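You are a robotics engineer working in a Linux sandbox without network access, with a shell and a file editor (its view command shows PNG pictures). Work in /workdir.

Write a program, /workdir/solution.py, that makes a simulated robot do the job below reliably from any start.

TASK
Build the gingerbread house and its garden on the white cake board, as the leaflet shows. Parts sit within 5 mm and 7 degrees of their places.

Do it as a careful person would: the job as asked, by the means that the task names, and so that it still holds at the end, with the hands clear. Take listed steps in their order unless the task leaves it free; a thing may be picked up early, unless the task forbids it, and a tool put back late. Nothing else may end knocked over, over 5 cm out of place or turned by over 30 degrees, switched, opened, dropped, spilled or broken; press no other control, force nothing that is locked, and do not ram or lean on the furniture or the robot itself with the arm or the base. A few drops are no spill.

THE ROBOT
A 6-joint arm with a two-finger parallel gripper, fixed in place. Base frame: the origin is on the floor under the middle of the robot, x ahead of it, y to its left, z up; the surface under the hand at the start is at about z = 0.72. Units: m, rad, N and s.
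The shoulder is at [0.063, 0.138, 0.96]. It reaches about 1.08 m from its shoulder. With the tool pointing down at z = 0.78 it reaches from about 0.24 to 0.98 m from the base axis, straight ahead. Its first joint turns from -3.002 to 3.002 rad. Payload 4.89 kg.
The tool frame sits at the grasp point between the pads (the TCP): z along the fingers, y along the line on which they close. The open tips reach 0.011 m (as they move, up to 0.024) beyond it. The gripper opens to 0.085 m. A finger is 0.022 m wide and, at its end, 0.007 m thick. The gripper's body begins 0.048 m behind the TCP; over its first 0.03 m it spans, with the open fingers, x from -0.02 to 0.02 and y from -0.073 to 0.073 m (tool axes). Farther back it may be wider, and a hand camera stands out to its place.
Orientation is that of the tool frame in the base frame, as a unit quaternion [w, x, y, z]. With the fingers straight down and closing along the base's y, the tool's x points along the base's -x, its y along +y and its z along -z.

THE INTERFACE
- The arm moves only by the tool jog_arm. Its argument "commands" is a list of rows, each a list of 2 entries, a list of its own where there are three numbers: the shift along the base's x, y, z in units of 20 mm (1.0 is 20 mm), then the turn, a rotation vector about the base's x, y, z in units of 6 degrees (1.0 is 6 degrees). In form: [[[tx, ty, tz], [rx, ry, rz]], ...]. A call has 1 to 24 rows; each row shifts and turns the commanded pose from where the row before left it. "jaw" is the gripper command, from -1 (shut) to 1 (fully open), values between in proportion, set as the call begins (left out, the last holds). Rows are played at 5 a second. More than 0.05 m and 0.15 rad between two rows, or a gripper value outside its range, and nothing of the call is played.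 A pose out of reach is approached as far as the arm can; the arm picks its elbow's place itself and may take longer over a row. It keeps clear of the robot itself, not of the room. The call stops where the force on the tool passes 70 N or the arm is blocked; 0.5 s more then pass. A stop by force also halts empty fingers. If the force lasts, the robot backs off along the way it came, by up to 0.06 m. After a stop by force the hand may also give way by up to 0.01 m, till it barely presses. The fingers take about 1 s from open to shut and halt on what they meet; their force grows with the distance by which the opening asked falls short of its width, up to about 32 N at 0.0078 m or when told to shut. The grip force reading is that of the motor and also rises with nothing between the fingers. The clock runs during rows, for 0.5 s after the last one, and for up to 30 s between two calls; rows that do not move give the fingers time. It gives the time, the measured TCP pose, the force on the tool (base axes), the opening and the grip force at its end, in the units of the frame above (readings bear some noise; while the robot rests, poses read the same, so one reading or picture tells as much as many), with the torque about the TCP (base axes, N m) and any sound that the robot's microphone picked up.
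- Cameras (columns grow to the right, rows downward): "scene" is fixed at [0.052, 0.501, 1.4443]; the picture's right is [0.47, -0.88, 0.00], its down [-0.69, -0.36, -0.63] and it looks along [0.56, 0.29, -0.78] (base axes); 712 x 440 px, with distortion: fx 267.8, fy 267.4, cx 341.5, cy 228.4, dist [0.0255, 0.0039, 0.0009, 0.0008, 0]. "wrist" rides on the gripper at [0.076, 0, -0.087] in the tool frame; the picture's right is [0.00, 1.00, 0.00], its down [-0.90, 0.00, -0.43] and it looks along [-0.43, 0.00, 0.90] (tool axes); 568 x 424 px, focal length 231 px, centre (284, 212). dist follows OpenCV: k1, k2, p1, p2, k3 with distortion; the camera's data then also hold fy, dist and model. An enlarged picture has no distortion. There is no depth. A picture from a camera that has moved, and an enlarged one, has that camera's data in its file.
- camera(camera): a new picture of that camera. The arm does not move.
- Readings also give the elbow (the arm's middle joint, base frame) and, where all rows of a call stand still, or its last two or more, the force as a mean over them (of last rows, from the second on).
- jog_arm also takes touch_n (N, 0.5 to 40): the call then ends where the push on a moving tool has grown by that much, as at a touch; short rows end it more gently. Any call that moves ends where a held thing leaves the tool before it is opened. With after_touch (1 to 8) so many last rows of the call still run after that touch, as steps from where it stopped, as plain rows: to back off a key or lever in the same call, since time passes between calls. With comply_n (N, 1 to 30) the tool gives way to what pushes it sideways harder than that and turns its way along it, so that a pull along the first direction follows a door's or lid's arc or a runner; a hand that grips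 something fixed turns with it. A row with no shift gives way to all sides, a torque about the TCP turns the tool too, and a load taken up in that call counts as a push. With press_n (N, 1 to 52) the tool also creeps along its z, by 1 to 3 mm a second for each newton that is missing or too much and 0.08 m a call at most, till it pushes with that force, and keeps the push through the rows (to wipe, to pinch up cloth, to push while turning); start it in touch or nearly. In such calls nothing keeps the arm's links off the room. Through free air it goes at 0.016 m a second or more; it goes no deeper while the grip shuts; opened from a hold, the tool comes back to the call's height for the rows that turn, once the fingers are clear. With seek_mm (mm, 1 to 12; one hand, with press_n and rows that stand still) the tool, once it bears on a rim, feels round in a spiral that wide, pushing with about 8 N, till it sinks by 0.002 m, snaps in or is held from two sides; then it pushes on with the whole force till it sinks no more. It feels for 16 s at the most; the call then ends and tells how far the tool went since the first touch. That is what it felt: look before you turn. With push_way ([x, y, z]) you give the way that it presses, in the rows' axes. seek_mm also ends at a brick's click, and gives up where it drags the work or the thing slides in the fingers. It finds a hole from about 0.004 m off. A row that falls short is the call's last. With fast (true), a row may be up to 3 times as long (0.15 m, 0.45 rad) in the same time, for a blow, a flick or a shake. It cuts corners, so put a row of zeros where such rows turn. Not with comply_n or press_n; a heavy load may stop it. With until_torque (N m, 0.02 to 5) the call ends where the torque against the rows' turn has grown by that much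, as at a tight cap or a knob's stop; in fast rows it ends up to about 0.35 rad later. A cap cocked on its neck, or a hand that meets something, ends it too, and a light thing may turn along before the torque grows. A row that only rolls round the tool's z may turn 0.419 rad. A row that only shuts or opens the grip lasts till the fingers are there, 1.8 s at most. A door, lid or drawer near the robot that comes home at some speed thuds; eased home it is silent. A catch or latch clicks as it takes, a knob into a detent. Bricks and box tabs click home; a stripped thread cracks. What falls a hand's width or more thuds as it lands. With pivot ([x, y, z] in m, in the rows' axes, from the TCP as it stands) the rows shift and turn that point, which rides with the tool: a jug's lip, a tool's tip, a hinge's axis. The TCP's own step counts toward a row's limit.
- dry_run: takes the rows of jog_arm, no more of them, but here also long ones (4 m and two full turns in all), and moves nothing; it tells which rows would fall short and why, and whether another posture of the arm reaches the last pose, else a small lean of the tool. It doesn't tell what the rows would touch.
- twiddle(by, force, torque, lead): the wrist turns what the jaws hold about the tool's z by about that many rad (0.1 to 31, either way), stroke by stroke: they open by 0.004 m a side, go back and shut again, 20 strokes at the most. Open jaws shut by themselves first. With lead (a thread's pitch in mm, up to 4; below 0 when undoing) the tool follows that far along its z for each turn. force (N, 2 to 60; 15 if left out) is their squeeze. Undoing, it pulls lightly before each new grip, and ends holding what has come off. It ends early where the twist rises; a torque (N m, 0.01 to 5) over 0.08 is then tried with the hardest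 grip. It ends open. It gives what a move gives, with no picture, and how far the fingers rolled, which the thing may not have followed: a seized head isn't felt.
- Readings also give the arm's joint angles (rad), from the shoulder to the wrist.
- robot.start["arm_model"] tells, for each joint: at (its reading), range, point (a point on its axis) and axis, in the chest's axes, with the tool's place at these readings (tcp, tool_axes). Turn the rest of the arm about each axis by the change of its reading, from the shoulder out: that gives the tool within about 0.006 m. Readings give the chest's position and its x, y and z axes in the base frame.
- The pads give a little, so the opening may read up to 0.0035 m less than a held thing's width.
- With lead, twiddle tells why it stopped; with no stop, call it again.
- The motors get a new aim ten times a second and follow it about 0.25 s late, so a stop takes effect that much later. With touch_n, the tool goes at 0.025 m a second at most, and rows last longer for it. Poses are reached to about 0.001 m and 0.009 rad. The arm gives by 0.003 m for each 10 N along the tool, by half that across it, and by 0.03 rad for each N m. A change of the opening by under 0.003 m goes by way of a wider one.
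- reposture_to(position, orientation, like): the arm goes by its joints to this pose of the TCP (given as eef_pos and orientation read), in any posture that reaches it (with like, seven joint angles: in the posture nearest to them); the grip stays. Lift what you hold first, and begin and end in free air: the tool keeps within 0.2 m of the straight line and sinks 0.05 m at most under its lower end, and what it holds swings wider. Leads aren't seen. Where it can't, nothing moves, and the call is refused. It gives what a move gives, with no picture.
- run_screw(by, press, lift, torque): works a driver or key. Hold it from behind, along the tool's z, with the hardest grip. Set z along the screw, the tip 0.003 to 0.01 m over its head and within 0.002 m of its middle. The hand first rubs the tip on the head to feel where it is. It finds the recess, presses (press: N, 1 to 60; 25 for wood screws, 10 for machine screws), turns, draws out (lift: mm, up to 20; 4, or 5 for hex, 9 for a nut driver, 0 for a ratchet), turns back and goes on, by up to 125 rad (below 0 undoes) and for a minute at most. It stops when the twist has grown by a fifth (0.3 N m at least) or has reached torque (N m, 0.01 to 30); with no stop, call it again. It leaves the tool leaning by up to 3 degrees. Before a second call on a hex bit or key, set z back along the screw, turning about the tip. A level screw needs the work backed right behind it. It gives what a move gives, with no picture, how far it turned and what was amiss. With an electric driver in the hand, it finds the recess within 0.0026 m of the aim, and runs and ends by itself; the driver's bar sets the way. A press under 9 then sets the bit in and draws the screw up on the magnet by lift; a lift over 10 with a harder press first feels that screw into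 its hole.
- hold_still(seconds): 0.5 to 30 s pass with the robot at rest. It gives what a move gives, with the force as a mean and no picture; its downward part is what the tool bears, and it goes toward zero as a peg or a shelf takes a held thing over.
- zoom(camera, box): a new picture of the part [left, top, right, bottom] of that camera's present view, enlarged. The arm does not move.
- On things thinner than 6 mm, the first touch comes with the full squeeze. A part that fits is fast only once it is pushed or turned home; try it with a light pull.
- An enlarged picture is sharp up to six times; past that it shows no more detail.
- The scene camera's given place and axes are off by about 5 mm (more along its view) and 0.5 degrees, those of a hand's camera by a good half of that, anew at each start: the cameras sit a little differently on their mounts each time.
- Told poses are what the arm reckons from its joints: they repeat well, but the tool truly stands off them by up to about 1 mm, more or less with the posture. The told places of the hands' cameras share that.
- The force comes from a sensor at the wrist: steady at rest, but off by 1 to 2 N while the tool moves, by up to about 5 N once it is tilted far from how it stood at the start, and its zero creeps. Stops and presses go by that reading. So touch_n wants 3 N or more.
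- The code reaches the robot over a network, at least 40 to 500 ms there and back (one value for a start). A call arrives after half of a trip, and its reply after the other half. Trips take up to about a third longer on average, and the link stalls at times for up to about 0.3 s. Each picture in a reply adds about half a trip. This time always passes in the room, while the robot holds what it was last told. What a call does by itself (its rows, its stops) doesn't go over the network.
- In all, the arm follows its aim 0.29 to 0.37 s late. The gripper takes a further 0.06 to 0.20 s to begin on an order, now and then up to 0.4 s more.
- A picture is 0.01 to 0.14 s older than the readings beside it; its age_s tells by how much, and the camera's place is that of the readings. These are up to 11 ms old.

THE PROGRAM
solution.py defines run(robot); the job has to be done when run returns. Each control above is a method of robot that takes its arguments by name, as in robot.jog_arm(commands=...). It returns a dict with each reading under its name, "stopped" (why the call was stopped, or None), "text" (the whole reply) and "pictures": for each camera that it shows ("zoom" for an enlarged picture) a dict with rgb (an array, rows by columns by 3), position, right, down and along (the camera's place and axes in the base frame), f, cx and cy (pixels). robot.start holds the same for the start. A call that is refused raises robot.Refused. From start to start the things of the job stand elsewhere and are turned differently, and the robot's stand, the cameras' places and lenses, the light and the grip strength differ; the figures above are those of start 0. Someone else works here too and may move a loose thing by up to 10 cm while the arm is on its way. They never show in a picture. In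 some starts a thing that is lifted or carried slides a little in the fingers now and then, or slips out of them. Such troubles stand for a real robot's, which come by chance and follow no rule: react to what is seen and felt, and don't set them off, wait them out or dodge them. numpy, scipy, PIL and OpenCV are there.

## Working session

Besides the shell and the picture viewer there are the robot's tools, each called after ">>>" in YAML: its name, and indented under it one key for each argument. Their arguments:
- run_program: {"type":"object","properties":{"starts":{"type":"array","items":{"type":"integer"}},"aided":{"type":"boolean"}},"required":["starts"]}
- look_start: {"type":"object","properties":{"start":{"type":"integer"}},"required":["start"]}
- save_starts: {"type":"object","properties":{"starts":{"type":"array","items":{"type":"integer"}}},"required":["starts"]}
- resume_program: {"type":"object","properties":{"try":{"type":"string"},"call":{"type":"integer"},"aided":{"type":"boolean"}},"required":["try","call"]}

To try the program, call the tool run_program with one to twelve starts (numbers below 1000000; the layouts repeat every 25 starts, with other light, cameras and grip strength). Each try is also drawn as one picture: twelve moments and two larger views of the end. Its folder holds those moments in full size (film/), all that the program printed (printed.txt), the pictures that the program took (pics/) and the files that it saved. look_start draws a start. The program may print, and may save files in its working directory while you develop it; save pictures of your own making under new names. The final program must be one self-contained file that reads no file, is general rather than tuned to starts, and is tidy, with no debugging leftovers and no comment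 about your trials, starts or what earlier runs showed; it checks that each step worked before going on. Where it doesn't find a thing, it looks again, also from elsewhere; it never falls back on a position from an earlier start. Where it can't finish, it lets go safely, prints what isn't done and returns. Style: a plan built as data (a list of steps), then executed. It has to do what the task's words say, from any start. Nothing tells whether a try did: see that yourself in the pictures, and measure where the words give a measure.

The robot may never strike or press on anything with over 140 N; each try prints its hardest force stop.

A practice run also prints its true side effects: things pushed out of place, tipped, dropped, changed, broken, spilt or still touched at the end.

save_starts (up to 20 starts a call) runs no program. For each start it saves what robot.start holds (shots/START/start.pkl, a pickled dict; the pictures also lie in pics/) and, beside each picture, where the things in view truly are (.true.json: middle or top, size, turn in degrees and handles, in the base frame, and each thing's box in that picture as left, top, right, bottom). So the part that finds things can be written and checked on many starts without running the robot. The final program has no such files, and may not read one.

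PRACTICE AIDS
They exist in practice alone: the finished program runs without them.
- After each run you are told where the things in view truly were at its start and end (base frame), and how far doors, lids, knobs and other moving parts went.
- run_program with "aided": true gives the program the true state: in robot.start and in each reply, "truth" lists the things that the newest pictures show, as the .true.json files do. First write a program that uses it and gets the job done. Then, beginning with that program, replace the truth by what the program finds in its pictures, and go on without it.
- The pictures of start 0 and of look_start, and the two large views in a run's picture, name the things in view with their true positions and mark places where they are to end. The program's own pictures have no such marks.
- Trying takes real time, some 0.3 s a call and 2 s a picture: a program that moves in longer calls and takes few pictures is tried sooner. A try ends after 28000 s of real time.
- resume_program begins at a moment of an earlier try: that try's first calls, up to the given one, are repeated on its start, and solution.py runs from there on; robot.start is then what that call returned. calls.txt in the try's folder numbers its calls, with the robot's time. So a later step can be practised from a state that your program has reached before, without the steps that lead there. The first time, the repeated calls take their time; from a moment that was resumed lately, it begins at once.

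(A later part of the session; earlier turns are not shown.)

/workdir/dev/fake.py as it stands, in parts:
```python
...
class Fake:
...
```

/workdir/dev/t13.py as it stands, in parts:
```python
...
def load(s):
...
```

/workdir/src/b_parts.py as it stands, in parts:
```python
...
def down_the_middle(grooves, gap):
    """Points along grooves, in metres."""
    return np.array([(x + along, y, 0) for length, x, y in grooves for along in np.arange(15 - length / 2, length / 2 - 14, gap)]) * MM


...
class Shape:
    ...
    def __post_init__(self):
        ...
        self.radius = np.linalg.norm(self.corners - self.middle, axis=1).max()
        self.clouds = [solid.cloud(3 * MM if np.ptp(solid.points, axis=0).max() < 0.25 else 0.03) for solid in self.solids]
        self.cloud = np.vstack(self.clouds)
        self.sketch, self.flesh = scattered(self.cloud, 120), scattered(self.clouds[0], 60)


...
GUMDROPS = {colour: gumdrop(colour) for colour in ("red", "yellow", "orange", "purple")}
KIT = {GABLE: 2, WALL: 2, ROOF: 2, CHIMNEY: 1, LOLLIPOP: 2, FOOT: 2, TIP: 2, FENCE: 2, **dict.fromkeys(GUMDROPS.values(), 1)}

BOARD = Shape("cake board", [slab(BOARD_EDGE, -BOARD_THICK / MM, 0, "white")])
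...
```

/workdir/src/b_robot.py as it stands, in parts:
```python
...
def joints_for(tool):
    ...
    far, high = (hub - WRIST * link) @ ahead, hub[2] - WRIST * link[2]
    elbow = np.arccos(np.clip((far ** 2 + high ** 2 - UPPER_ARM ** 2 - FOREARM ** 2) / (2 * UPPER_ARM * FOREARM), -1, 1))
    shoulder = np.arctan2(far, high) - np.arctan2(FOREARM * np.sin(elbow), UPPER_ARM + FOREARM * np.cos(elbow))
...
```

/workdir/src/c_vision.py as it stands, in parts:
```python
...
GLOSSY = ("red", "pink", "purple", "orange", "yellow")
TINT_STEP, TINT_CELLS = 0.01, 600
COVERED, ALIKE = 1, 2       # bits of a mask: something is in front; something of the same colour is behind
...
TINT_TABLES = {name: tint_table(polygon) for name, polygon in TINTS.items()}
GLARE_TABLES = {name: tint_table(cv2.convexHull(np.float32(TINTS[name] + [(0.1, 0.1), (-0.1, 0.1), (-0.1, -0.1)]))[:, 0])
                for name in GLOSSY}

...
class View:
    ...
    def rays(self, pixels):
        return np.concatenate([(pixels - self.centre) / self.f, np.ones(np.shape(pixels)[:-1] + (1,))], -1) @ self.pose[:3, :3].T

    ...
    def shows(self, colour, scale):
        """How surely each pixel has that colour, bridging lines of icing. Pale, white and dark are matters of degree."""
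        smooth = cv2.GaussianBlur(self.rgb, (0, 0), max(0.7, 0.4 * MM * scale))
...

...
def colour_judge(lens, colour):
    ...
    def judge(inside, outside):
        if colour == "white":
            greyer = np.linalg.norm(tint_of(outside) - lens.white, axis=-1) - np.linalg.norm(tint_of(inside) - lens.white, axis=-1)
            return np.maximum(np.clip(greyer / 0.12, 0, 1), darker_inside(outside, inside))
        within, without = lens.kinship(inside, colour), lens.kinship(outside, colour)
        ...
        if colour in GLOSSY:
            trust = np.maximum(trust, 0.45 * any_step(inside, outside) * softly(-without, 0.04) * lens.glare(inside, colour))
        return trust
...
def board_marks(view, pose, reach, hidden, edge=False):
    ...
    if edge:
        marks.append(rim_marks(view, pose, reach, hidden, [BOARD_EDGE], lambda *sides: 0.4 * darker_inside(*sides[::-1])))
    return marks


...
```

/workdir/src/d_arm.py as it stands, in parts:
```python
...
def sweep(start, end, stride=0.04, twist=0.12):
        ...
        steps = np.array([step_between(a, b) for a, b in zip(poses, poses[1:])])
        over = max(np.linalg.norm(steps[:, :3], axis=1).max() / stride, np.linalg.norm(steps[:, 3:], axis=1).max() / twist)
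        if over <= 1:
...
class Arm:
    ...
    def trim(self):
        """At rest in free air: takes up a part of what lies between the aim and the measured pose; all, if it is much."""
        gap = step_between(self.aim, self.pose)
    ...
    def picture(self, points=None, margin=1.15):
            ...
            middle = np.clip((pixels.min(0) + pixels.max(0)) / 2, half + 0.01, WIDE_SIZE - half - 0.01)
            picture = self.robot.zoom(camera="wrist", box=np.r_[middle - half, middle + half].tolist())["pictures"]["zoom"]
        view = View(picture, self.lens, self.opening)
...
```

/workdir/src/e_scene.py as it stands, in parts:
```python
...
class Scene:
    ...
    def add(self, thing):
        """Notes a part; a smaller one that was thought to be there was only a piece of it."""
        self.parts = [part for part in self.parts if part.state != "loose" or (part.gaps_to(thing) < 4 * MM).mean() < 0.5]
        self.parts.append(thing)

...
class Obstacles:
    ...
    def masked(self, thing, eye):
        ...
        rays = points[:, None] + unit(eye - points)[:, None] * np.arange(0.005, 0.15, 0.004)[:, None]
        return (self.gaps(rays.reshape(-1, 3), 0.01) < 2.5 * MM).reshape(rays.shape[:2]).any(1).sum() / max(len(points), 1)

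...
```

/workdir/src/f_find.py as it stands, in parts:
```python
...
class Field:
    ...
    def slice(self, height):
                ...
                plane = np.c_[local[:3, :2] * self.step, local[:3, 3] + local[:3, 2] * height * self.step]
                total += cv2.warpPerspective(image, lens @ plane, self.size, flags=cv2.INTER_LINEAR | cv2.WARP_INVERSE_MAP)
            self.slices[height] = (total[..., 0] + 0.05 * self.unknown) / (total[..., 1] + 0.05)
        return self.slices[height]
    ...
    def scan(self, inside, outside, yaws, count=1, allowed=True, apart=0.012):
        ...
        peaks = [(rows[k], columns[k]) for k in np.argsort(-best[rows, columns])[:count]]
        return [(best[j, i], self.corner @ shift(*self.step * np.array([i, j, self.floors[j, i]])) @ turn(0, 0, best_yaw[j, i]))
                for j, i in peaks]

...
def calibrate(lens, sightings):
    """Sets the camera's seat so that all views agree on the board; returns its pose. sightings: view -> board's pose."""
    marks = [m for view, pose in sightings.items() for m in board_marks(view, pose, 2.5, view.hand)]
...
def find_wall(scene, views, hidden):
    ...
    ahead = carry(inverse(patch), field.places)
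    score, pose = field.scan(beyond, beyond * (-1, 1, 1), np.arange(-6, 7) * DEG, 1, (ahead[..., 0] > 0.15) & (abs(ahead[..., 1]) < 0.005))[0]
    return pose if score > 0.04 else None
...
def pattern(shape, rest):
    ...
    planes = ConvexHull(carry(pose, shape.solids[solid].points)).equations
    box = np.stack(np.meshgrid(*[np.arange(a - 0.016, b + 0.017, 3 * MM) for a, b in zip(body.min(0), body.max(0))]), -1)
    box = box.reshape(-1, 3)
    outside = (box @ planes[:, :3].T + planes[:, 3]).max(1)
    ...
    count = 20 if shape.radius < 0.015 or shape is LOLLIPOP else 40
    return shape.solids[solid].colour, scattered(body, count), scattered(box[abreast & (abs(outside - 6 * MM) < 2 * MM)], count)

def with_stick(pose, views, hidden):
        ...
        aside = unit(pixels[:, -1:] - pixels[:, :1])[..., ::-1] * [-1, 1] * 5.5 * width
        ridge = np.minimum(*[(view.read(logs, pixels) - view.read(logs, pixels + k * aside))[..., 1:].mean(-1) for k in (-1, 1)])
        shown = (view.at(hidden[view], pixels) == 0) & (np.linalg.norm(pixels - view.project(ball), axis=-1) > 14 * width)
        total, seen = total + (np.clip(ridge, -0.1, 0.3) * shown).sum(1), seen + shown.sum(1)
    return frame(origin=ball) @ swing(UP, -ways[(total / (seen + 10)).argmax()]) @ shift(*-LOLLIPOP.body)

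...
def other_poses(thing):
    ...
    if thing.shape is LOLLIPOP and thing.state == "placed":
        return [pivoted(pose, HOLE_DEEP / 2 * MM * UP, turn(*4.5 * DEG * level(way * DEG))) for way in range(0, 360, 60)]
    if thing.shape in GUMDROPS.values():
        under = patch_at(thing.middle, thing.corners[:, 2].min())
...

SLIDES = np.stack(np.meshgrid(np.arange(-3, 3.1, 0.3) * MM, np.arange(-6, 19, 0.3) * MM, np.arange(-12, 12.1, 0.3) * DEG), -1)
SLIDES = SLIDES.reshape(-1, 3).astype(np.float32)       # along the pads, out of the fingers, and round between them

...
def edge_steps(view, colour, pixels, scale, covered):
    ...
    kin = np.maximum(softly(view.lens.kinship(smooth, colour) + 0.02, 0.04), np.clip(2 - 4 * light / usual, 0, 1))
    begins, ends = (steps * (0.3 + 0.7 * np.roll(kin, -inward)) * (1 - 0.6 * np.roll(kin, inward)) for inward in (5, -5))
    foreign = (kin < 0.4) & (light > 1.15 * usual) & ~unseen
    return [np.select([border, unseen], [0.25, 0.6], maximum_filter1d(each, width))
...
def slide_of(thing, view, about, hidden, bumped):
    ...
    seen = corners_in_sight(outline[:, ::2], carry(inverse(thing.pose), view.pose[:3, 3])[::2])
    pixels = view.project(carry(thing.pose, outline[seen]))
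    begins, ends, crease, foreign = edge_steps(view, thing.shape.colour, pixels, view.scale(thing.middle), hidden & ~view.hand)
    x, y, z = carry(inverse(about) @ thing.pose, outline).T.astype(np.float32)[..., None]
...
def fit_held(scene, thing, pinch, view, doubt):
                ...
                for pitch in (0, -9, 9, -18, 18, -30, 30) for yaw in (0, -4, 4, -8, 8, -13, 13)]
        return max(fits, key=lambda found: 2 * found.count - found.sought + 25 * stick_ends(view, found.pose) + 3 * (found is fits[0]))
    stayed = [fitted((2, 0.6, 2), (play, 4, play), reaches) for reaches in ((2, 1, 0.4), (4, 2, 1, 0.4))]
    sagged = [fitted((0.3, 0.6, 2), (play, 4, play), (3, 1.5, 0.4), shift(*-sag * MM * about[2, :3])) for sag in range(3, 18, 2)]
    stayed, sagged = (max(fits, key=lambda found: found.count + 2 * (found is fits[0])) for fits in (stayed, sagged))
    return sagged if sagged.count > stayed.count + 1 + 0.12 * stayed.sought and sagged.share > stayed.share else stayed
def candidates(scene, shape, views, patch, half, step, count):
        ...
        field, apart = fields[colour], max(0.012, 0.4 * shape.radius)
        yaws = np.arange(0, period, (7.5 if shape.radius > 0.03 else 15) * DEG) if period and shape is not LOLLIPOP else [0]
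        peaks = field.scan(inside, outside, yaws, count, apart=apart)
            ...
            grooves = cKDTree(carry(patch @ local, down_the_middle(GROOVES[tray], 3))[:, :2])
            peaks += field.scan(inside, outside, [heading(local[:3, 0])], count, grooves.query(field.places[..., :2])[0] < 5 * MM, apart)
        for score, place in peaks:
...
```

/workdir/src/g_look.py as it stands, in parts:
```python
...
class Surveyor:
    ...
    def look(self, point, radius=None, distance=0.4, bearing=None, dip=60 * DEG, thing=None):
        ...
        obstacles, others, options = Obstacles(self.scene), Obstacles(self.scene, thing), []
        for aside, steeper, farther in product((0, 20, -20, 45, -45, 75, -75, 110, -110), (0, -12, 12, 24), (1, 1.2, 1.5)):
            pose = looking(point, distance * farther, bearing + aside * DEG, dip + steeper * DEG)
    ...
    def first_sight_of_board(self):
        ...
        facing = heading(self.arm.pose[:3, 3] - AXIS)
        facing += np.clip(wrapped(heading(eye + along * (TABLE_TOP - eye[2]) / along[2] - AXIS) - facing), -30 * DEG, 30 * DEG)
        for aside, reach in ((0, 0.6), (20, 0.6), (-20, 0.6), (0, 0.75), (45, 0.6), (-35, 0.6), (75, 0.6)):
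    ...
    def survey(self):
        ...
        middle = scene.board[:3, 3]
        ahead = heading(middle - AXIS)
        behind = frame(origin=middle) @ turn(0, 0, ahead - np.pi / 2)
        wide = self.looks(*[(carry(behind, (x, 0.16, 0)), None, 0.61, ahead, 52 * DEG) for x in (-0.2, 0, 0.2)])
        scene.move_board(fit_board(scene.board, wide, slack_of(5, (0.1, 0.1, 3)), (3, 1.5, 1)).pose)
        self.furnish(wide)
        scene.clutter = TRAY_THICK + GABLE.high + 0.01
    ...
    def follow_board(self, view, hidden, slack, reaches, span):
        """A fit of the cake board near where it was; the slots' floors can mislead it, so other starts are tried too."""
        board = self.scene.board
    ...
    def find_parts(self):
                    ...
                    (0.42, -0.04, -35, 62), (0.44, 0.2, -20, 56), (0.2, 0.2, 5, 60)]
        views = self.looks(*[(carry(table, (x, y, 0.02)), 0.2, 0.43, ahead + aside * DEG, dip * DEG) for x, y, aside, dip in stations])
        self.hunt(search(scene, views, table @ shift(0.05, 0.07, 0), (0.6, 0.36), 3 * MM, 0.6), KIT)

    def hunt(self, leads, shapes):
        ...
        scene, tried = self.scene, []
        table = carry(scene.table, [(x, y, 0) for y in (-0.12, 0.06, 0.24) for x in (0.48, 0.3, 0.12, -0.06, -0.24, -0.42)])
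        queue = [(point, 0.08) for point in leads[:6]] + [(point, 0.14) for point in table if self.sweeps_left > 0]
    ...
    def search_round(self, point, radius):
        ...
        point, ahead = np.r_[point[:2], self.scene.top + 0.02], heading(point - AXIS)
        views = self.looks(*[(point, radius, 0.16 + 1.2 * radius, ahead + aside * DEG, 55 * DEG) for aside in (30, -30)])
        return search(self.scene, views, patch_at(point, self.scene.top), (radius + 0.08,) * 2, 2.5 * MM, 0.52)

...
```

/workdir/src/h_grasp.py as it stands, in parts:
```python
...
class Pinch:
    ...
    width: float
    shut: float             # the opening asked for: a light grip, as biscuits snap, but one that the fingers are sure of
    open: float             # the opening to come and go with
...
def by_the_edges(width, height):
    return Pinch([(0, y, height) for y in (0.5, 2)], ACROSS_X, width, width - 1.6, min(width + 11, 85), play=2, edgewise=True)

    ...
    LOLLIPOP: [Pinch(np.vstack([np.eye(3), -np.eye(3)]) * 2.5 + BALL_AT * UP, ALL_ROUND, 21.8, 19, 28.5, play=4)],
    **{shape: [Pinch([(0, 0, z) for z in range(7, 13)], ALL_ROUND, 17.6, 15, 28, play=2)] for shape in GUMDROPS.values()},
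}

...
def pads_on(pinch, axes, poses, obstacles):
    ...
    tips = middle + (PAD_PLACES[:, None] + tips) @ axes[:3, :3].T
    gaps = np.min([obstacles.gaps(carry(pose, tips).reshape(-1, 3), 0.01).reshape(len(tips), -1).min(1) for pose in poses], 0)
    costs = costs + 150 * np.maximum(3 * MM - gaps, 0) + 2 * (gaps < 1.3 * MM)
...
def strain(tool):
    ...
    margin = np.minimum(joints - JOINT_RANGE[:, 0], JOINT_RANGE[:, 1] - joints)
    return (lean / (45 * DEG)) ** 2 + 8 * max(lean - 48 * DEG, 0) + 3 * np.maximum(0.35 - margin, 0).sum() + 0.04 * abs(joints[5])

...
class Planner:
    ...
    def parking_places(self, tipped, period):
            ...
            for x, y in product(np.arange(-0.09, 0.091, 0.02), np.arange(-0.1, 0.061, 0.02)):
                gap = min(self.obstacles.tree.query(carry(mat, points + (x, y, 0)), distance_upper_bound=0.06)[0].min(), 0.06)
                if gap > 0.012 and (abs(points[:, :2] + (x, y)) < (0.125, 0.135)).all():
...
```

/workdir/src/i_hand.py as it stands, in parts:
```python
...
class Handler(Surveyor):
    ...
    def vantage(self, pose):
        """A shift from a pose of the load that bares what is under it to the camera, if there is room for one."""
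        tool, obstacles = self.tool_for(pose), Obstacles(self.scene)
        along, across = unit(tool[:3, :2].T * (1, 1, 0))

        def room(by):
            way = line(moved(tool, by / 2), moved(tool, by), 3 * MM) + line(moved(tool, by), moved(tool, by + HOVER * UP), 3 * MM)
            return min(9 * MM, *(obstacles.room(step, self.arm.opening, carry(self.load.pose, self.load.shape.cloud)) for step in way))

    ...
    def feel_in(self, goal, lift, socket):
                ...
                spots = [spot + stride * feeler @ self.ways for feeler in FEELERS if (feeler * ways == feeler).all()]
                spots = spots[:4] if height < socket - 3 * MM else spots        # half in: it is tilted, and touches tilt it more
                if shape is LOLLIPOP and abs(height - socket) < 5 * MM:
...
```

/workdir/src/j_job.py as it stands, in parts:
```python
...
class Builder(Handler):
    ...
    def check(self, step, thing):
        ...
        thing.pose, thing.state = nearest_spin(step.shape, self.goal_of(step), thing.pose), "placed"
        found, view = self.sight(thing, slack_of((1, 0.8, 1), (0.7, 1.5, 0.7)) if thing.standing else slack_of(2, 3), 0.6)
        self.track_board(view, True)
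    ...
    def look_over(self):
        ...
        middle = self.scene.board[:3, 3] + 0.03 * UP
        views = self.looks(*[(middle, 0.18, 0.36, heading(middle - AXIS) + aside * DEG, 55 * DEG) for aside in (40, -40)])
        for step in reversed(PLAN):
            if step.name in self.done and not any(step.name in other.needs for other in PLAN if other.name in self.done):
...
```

```bash
cd /workdir/dev; cat > /tmp/e.py <<'EOF'
from sub import *
sub('b_parts.py','''    return np.array([(x + along, y, 0) for length, x, y in grooves for along in np.arange(15 - length / 2, length / 2 - 14, gap)]) * MM''',
'''    return np.array([(x + along, y, 0) for length, x, y in grooves
                     for along in np.arange(15 - length / 2, length / 2 - 14, gap)]) * MM''')
sub('b_parts.py','''        self.clouds = [solid.cloud(3 * MM if np.ptp(solid.points, axis=0).max() < 0.25 else 0.03) for solid in self.solids]''',
'''        self.clouds = [solid.cloud(3 * MM if np.ptp(solid.points, axis=0).max() < 0.25 else 0.03)
                       for solid in self.solids]''')
sub('b_parts.py','''FOOT: 2, TIP: 2, FENCE: 2, **dict''','''FOOT: 2, TIP: 2, FENCE: 2,
       **dict''')
sub('b_robot.py','''    elbow = np.arccos(np.clip((far ** 2 + high ** 2 - UPPER_ARM ** 2 - FOREARM ** 2) / (2 * UPPER_ARM * FOREARM), -1, 1))''',
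'''    bend = (far ** 2 + high ** 2 - UPPER_ARM ** 2 - FOREARM ** 2) / (2 * UPPER_ARM * FOREARM)
    elbow = np.arccos(np.clip(bend, -1, 1))''')
sub('c_vision.py','''GLARE_TABLES = {name: tint_table(cv2.convexHull(np.float32(TINTS[name] + [(0.1, 0.1), (-0.1, 0.1), (-0.1, -0.1)]))[:, 0])
                for name in GLOSSY}''','''GLARE_TABLES = {name: tint_table(cv2.convexHull(np.float32(TINTS[name] + GLARE))[:, 0]) for name in GLOSSY}''')
sub('c_vision.py','''TINT_STEP, TINT_CELLS =''','''GLARE = [(0.1, 0.1), (-0.1, 0.1), (-0.1, -0.1)]
TINT_STEP, TINT_CELLS =''')
sub('c_vision.py','''        return np.concatenate([(pixels - self.centre) / self.f, np.ones(np.shape(pixels)[:-1] + (1,))], -1) @ self.pose[:3, :3].T''',
'''        depths = np.ones(np.shape(pixels)[:-1] + (1,))
        return np.concatenate([(pixels - self.centre) / self.f, depths], -1) @ self.pose[:3, :3].T''')
sub('c_vision.py','''"""How surely each pixel has that colour, bridging lines of icing. Pale, white and dark are matters of degree."""''',
'''"""How surely each pixel has that colour, bridging lines of icing; how pale, white or dark it is."""''')
sub('c_vision.py','''            greyer = np.linalg.norm(tint_of(outside) - lens.white, axis=-1) - np.linalg.norm(tint_of(inside) - lens.white, axis=-1)
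            return np.maximum(np.clip(greyer / 0.12, 0, 1), darker_inside(outside, inside))''',
'''            within, without = (np.linalg.norm(tint_of(side) - lens.white, axis=-1) for side in (inside, outside))
            return np.maximum(np.clip((without - within) / 0.12, 0, 1), darker_inside(outside, inside))''')
sub('c_vision.py','''            trust = np.maximum(trust, 0.45 * any_step(inside, outside) * softly(-without, 0.04) * lens.glare(inside, colour))''',
'''            glinting = any_step(inside, outside) * softly(-without, 0.04) * lens.glare(inside, colour)
            trust = np.maximum(trust, 0.45 * glinting)''')
sub('c_vision.py','''        marks.append(rim_marks(view, pose, reach, hidden, [BOARD_EDGE], lambda *sides: 0.4 * darker_inside(*sides[::-1])))''',
'''        marks.append(rim_marks(view, pose, reach, hidden, [BOARD_EDGE],
                               lambda inside, outside: 0.4 * darker_inside(outside, inside)))''')
sub('d_arm.py','''        over = max(np.linalg.norm(steps[:, :3], axis=1).max() / stride, np.linalg.norm(steps[:, 3:], axis=1).max() / twist)''',
'''        over = (np.linalg.norm(steps.reshape(-1, 2, 3), axis=2) / (stride, twist)).max()''')
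sub('d_arm.py','''"""At rest in free air: takes up a part of what lies between the aim and the measured pose; all, if it is much."""''',
'''"""At rest in free air: takes up some of the gap between the aim and the measured pose; all, if it is wide."""''')
sub('d_arm.py','''            picture = self.robot.zoom(camera="wrist", box=np.r_[middle - half, middle + half].tolist())["pictures"]["zoom"]''',
'''            box = np.r_[middle - half, middle + half].tolist()
            picture = self.robot.zoom(camera="wrist", box=box)["pictures"]["zoom"]''')
sub('e_scene.py','''        self.parts = [part for part in self.parts if part.state != "loose" or (part.gaps_to(thing) < 4 * MM).mean() < 0.5]''',
'''        self.parts = [part for part in self.parts
                      if part.state != "loose" or (part.gaps_to(thing) < 4 * MM).mean() < 0.5]''')
sub('e_scene.py','''        return (self.gaps(rays.reshape(-1, 3), 0.01) < 2.5 * MM).reshape(rays.shape[:2]).any(1).sum() / max(len(points), 1)''',
'''        blocked = (self.gaps(rays.reshape(-1, 3), 0.01) < 2.5 * MM).reshape(rays.shape[:2]).any(1)
        return blocked.sum() / max(len(points), 1)''')
sub('f_find.py','''                total += cv2.warpPerspective(image, lens @ plane, self.size, flags=cv2.INTER_LINEAR | cv2.WARP_INVERSE_MAP)''',
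'''                total += cv2.warpPerspective(image, lens @ plane, self.size,
                                             flags=cv2.INTER_LINEAR | cv2.WARP_INVERSE_MAP)''')
sub('f_find.py','''        return [(best[j, i], self.corner @ shift(*self.step * np.array([i, j, self.floors[j, i]])) @ turn(0, 0, best_yaw[j, i]))
                for j, i in peaks]''','''        spots = [self.corner @ shift(*self.step * np.array([i, j, self.floors[j, i]])) for j, i in peaks]
        return [(best[peak], spot @ turn(0, 0, best_yaw[peak])) for peak, spot in zip(peaks, spots)]''')
sub('f_find.py','''"""Sets the camera's seat so that all views agree on the board; returns its pose. sightings: view -> board's pose."""''',
'''"""Sets the camera's seat so that all sightings (view -> the board's pose) agree; returns the board's pose."""''')
sub('f_find.py','''    score, pose = field.scan(beyond, beyond * (-1, 1, 1), np.arange(-6, 7) * DEG, 1, (ahead[..., 0] > 0.15) & (abs(ahead[..., 1]) < 0.005))[0]''',
'''    allowed = (ahead[..., 0] > 0.15) & (abs(ahead[..., 1]) < 0.005)
    score, pose = field.scan(beyond, beyond * (-1, 1, 1), np.arange(-6, 7) * DEG, 1, allowed)[0]''')
sub('f_find.py','''    box = np.stack(np.meshgrid(*[np.arange(a - 0.016, b + 0.017, 3 * MM) for a, b in zip(body.min(0), body.max(0))]), -1)
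    box = box.reshape(-1, 3)''','''    ticks = [np.arange(low - 0.016, high + 0.017, 3 * MM) for low, high in zip(body.min(0), body.max(0))]
    box = np.stack(np.meshgrid(*ticks), -1).reshape(-1, 3)''')
sub('f_find.py','''    return shape.solids[solid].colour, scattered(body, count), scattered(box[abreast & (abs(outside - 6 * MM) < 2 * MM)], count)''',
'''    air = box[abreast & (abs(outside - 6 * MM) < 2 * MM)]
    return shape.solids[solid].colour, scattered(body, count), scattered(air, count)''')
sub('f_find.py','''        ridge = np.minimum(*[(view.read(logs, pixels) - view.read(logs, pixels + k * aside))[..., 1:].mean(-1) for k in (-1, 1)])
        shown = (view.at(hidden[view], pixels) == 0) & (np.linalg.norm(pixels - view.project(ball), axis=-1) > 14 * width)''',
'''        ridge = np.minimum(*[(view.read(logs, pixels) - view.read(logs, pixels + k * aside))[..., 1:].mean(-1)
                             for k in (-1, 1)])
        off_ball = np.linalg.norm(pixels - view.project(ball), axis=-1) > 14 * width
        shown = (view.at(hidden[view], pixels) == 0) & off_ball''')
sub('f_find.py','''        return [pivoted(pose, HOLE_DEEP / 2 * MM * UP, turn(*4.5 * DEG * level(way * DEG))) for way in range(0, 360, 60)]''',
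'''        return [pivoted(pose, HOLE_DEEP / 2 * MM * UP, turn(*4.5 * DEG * level(way * DEG)))
                for way in range(0, 360, 60)]''')
sub('f_find.py','''SLIDES = np.stack(np.meshgrid(np.arange(-3, 3.1, 0.3) * MM, np.arange(-6, 19, 0.3) * MM, np.arange(-12, 12.1, 0.3) * DEG), -1)
SLIDES = SLIDES.reshape(-1, 3).astype(np.float32)       # along the pads, out of the fingers, and round between them''',
'''# How a biscuit may have moved: along the pads, out of the fingers, and round between them.
SLIDES = np.meshgrid(np.arange(-3, 3.1, 0.3) * MM, np.arange(-6, 19, 0.3) * MM, np.arange(-12, 12.1, 0.3) * DEG)
SLIDES = np.stack(SLIDES, -1).reshape(-1, 3).astype(np.float32)''')
sub('f_find.py','''    begins, ends = (steps * (0.3 + 0.7 * np.roll(kin, -inward)) * (1 - 0.6 * np.roll(kin, inward)) for inward in (5, -5))''',
'''    begins, ends = (steps * (0.3 + 0.7 * np.roll(kin, -inward)) * (1 - 0.6 * np.roll(kin, inward))
                    for inward in (5, -5))''')
sub('f_find.py','''    pixels = view.project(carry(thing.pose, outline[seen]))
    begins, ends, crease, foreign = edge_steps(view, thing.shape.colour, pixels, view.scale(thing.middle), hidden & ~view.hand)''',
'''    pixels, scale = view.project(carry(thing.pose, outline[seen])), view.scale(thing.middle)
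    begins, ends, crease, foreign = edge_steps(view, thing.shape.colour, pixels, scale, hidden & ~view.hand)''')
sub('f_find.py','''        return max(fits, key=lambda found: 2 * found.count - found.sought + 25 * stick_ends(view, found.pose) + 3 * (found is fits[0]))''',
'''        return max(fits, key=lambda found: (2 * found.count - found.sought + 25 * stick_ends(view, found.pose)
                                            + 3 * (found is fits[0])))''')
sub('f_find.py','''    sagged = [fitted((0.3, 0.6, 2), (play, 4, play), (3, 1.5, 0.4), shift(*-sag * MM * about[2, :3])) for sag in range(3, 18, 2)]''',
'''    sagged = [fitted((0.3, 0.6, 2), (play, 4, play), (3, 1.5, 0.4), shift(*-sag * MM * about[2, :3]))
              for sag in range(3, 18, 2)]''')
sub('f_find.py','''        yaws = np.arange(0, period, (7.5 if shape.radius > 0.03 else 15) * DEG) if period and shape is not LOLLIPOP else [0]''',
'''        stride = (7.5 if shape.radius > 0.03 else 15) * DEG
        yaws = np.arange(0, period, stride) if period and shape is not LOLLIPOP else [0]''')
sub('f_find.py','''            peaks += field.scan(inside, outside, [heading(local[:3, 0])], count, grooves.query(field.places[..., :2])[0] < 5 * MM, apart)''',
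'''            allowed = grooves.query(field.places[..., :2])[0] < 5 * MM
            peaks += field.scan(inside, outside, [heading(local[:3, 0])], count, allowed, apart)''')
sub('g_look.py','''        for aside, steeper, farther in product((0, 20, -20, 45, -45, 75, -75, 110, -110), (0, -12, 12, 24), (1, 1.2, 1.5)):''',
'''        asides = (0, 20, -20, 45, -45, 75, -75, 110, -110)
        for aside, steeper, farther in product(asides, (0, -12, 12, 24), (1, 1.2, 1.5)):''')
sub('g_look.py','''        facing += np.clip(wrapped(heading(eye + along * (TABLE_TOP - eye[2]) / along[2] - AXIS) - facing), -30 * DEG, 30 * DEG)''',
'''        watched = eye + along * (TABLE_TOP - eye[2]) / along[2]
        facing += np.clip(wrapped(heading(watched - AXIS) - facing), -30 * DEG, 30 * DEG)''')
sub('g_look.py','''"""A fit of the cake board near where it was; the slots' floors can mislead it, so other starts are tried too."""''',
'''"""A fit of the cake board near where it was; as the slots' floors can mislead it, from several guesses."""''')
sub('g_look.py','''        views = self.looks(*[(carry(table, (x, y, 0.02)), 0.2, 0.43, ahead + aside * DEG, dip * DEG) for x, y, aside, dip in stations])''',
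'''        views = self.looks(*[(carry(table, (x, y, 0.02)), 0.2, 0.43, ahead + aside * DEG, dip * DEG)
                             for x, y, aside, dip in stations])''')
sub('g_look.py','''        table = carry(scene.table, [(x, y, 0) for y in (-0.12, 0.06, 0.24) for x in (0.48, 0.3, 0.12, -0.06, -0.24, -0.42)])''',
'''        table = carry(scene.table, [(x, y, 0) for y in (-0.12, 0.06, 0.24) for x in np.linspace(0.48, -0.42, 6)])''')
sub('g_look.py','''        views = self.looks(*[(point, radius, 0.16 + 1.2 * radius, ahead + aside * DEG, 55 * DEG) for aside in (30, -30)])''',
'''        views = self.looks(*[(point, radius, 0.16 + 1.2 * radius, ahead + aside * DEG, 55 * DEG)
                             for aside in (30, -30)])''')
sub('h_grasp.py','''# the opening asked for: a light grip, as biscuits snap, but one that the fingers are sure of''','''# the opening asked for: a sure grip, but a light one, as biscuits snap''')
sub('h_grasp.py','''    return Pinch([(0, y, height) for y in (0.5, 2)], ACROSS_X, width, width - 1.6, min(width + 11, 85), play=2, edgewise=True)''',
'''    spots = [(0, y, height) for y in (0.5, 2)]
    return Pinch(spots, ACROSS_X, width, width - 1.6, min(width + 11, 85), play=2, edgewise=True)''')
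sub('h_grasp.py','''    **{shape: [Pinch([(0, 0, z) for z in range(7, 13)], ALL_ROUND, 17.6, 15, 28, play=2)] for shape in GUMDROPS.values()},''',
'''    **{shape: [Pinch([(0, 0, z) for z in range(7, 13)], ALL_ROUND, 17.6, 15, 28, play=2)]
       for shape in GUMDROPS.values()},''')
sub('h_grasp.py','''    gaps = np.min([obstacles.gaps(carry(pose, tips).reshape(-1, 3), 0.01).reshape(len(tips), -1).min(1) for pose in poses], 0)''',
'''    gaps = [obstacles.gaps(carry(pose, tips).reshape(-1, 3), 0.01).reshape(len(tips), -1) for pose in poses]
    gaps = np.hstack(gaps).min(1)''')
sub('h_grasp.py','''    return (lean / (45 * DEG)) ** 2 + 8 * max(lean - 48 * DEG, 0) + 3 * np.maximum(0.35 - margin, 0).sum() + 0.04 * abs(joints[5])''',
'''    leaning = (lean / (45 * DEG)) ** 2 + 8 * max(lean - 48 * DEG, 0)
    return leaning + 3 * np.maximum(0.35 - margin, 0).sum() + 0.04 * abs(joints[5])''')
sub('h_grasp.py','''                gap = min(self.obstacles.tree.query(carry(mat, points + (x, y, 0)), distance_upper_bound=0.06)[0].min(), 0.06)''',
'''                gaps = self.obstacles.tree.query(carry(mat, points + (x, y, 0)), distance_upper_bound=0.06)[0]
                gap = min(gaps.min(), 0.06)''')
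sub('i_hand.py','''        tool, obstacles = self.tool_for(pose), Obstacles(self.scene)
        along, across''','''        tool, obstacles, cloud = self.tool_for(pose), Obstacles(self.scene), carry(self.load.pose, self.load.shape.cloud)
        along, across''')
sub('i_hand.py','''            way = line(moved(tool, by / 2), moved(tool, by), 3 * MM) + line(moved(tool, by), moved(tool, by + HOVER * UP), 3 * MM)
            return min(9 * MM, *(obstacles.room(step, self.arm.opening, carry(self.load.pose, self.load.shape.cloud)) for step in way))''',
'''            spot = moved(tool, by)
            way = line(moved(tool, by / 2), spot, 3 * MM) + line(spot, moved(spot, HOVER * UP), 3 * MM)
            return min(9 * MM, *(obstacles.room(step, self.arm.opening, cloud) for step in way))''')
sub('i_hand.py','''        tool, obstacles, cloud = self.tool_for(pose), Obstacles(self.scene), carry(self.load.pose, self.load.shape.cloud)
''','''        tool, obstacles = self.tool_for(pose), Obstacles(self.scene)
        cloud = carry(self.load.pose, self.load.shape.cloud)
''')
sub('i_hand.py','''                spots = spots[:4] if height < socket - 3 * MM else spots        # half in: it is tilted, and touches tilt it more''',
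'''                if height < socket - 3 * MM:        # half in: it is tilted, and each touch tilts it more
                    del spots[4:]''')
sub('j_job.py','''        found, view = self.sight(thing, slack_of((1, 0.8, 1), (0.7, 1.5, 0.7)) if thing.standing else slack_of(2, 3), 0.6)''',
'''        slack = slack_of((1, 0.8, 1), (0.7, 1.5, 0.7)) if thing.standing else slack_of(2, 3)
        found, view = self.sight(thing, slack, 0.6)''')
sub('j_job.py','''        views = self.looks(*[(middle, 0.18, 0.36, heading(middle - AXIS) + aside * DEG, 55 * DEG) for aside in (40, -40)])
        for step in reversed(PLAN):
            if step.name in self.done and not any(step.name in other.needs for other in PLAN if other.name in self.done):''',
'''        ahead = heading(middle - AXIS)
        views = self.looks(*[(middle, 0.18, 0.36, ahead + aside * DEG, 55 * DEG) for aside in (40, -40)])
        for step in reversed(PLAN):
            covered = any(step.name in other.needs for other in PLAN if other.name in self.done)
            if step.name in self.done and not covered:''')
EOF
PYTHONPATH=. python3 /tmp/e.py; cd /workdir; awk 'length>120 {print FILENAME":"FNR": "$0}' src/*.py; dev/mk.sh; python3 -m pyflakes solution.py 2>/dev/null | head; python3 -c "import solution"; dev/mk.sh dev/spy.py; sed -n 60,200p dev/spy.py
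```

```text
def _(old,self,point,radius):
    n=len(self.scene.parts); r=old(self,point,radius)
    log('   search_round c%d'%STATE['calls'],r3(point,1e3,0),round(radius,2),'found',[(p.shape.name,r3(p.middle,1e3,0)) for p in self.scene.parts[n:]],'leads',len(r)); return r
@wrap(Surveyor,'sight')
def _(old,self,thing,*a,**k):
    STATE['sighted']=old(self,thing,*a,**k); return STATE['sighted']
@wrap(globals(),'refit')
def _(old,scene,thing,views,slack,reaches,hidden=None,guesses=()):
    f=old(scene,thing,views,slack,reaches,hidden,guesses); m=f.merit
    if hidden is None or thing.state=='placed':
        log('   refit c%d'%views[0].call,thing.shape.name,'merit %.2f fill %.2f n %d/%d'%(m,f.fill,f.count,f.sought),'moved',*dif(thing.pose,f.pose,thing.shape.body))
        event('refit',name=thing.shape.name,views=vinfo(views),prior=thing.pose,fitted=f.pose,slack=slack,reaches=reaches)
    return f
@wrap(Planner,'next_transfer')
def _(old,self,start,goal,stops=2):
    t=time.process_time(); tr=old(self,start,goal,stops); thing=Thing(self.shape,start)
    if stops==2:
        if tr:
            a,b=thing.pose@tr.hold,tr.goal@tr.hold
            log('   plan cpu %.1f'%(time.process_time()-t),'from',r3(thing.middle,1e3,0),'up %.2f'%thing.pose[2,2],'lean %.0f>%.0f cost %.2f'%(angle_between(a[:3,2],-UP)/DEG,angle_between(b[:3,2],-UP)/DEG,tr.cost),'hold',*shw(tr.hold),'PARK' if np.linalg.norm(tr.goal[:3,3]-goal[:3,3])>MM else '')
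        else: log('   plan NONE cpu %.1f'%(time.process_time()-t)); event('noplan',name=thing.shape.name,prior=thing.pose,goal=goal)
    return tr
@wrap(globals(),'fit_held')
def _(old,*a,**k):
    f=old(*a,**k); STATE['fit']=f; return f
@wrap(globals(),'fit_board')
def _(old,*a,**k):
    f=old(*a,**k); STATE['fitb']=f; return f
@wrap(Handler,'steer')
def _(old,self,pose,ways,point=(0,0,0)):
    c=STATE['calls']; r=old(self,pose,ways,point)
    log('   steer c%d n %d'%(STATE['calls'],STATE['calls']-c),'miss',r3(np.vstack([self.ways,UP])@(carry(self.held.pose,point)-carry(pose,point)),1e3,2),'yaw %.2f'%(step_between(pose,self.held.pose)[5]/DEG),'F',self.arm.force.round(1).tolist(),'' if r else 'TOUCHED'); return r
@wrap(Handler,'lower')
def _(old,self,pose,*a,**k):
    r=old(self,pose,*a,**k); g=STATE.get('goal')
    if g is not None and not (a and a[0]>3*MM): log('   lower c%d'%STATE['calls'],'TOUCH' if r else 'free','at',r3(np.vstack([self.ways,UP])@(self.held.pose[:3,3]-g[:3,3])),'F',self.arm.force.round(1).tolist(),'sq %.1f'%self.arm.squeeze)
    return r
@wrap(Handler,'tuck_in')
def _(old,self,goal,lift):
    STATE['goal']=goal; r=old(self,goal,lift); log('   TUCK',bool(r),'h %.1f'%(self.height_over(goal)*1e3),'F',self.arm.force.round(1).tolist()); STATE['goal']=None; return r
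@wrap(Handler,'feel_in')
def _(old,self,goal,*a):
    STATE['goal']=goal; r=old(self,goal,*a); log('   FEEL',bool(r),'h %.1f'%(self.height_over(goal)*1e3)); STATE['goal']=None; return r
@wrap(Handler,'put_back')
def _(old,self):
    log('   PUTBACK c%d'%STATE['calls']); return old(self)
@wrap(Handler,'sight_load')
def _(old,self,*a,**k):
    ld=self.load; before=ld.pose; v=old(self,*a,**k); f=STATE['fit']; T=self.arm.pose
    log('   load c%d share %.2f n %d'%(v.call,f.share,f.count),'grip pt',r3(carry(ld.pose,ld.pinch.spots.mean(0))-carry(before,ld.pinch.spots.mean(0)),1e3,2),'turn(tool)',np.degrees(step_between(before,ld.pose)[3:]).round(1).tolist(),'foot(world)',dif(T@before,T@ld.pose)[0])
    event('load',name=ld.shape.name,views=vinfo([v]),prior=T@before,fitted=T@ld.pose)
    return v
@wrap(Builder,'track_board')
def _(old,self,view,*a,**k):
    before=self.scene.board; r=old(self,view,*a,**k); f=STATE['fitb']
    log('   board c%d share %.2f n %d'%(view.call,f.share,f.count),*dif(before,self.scene.board),r)
    event('board',views=vinfo([view]),prior=before,fitted=self.scene.board)
    return r
@wrap(Handler,'release')
def _(old,self,*a,**k):
    st=STATE.get('step'); now=self.arm.pose@self.load.pose
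    return old(self,*a,**k)
@wrap(Builder,'check')
def _(old,self,step,thing,*a,**k):
    r=old(self,step,thing,*a,**k); f=STATE['sighted'][0]; d,an=error_of(thing.shape,f.pose,self.goal_of(step))
    log('   CHECK',step.name,r,'%.1f mm %.1f deg'%(d*1e3,an/DEG),'merit %.2f'%f.merit,*shw(inverse(self.scene.board)@f.pose)); return r
@wrap(Builder,'attempt')
def _(old,self,step,*a,**k):
    STATE['step']=step
    log('STEP',step.name,'c%d t%.0f real %.0f'%(STATE['calls'],self.arm.reply['clock'],time.time()-T0)); event('attempt',step=step.name); dump()
    try: return old(self,step,*a,**k)
    except (Trouble,self.arm.robot.Refused) as e:
        log('   TROUBLE',type(e).__name__,e); raise
@wrap(Builder,'build')
def _(old,self,step):
    why=old(self,step)
    if why:
        log('FAILED',step.name,why); STATE['fails']=STATE.get('fails',0)+1
        if STATE['fails']>2: raise Abort(step.name+': '+why)
    return why
@wrap(globals(),'run')
def _(old,robot):
    t=time.time()
    try: old(robot)
    except Abort as e: log('ABORT',e); print('ABORT',e)
    except Exception:
        log(traceback.format_exc()); print(traceback.format_exc()[-400:])
    finally:
        log('END c%d t%.0f real %.0f'%(STATE['calls'],STATE['b'].arm.reply['clock'],time.time()-t)); event('end'); dump()
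@wrap(Builder,'look_over')
def _(old,self):
    log('LOOK OVER c%d'%STATE['calls']); return old(self)
```

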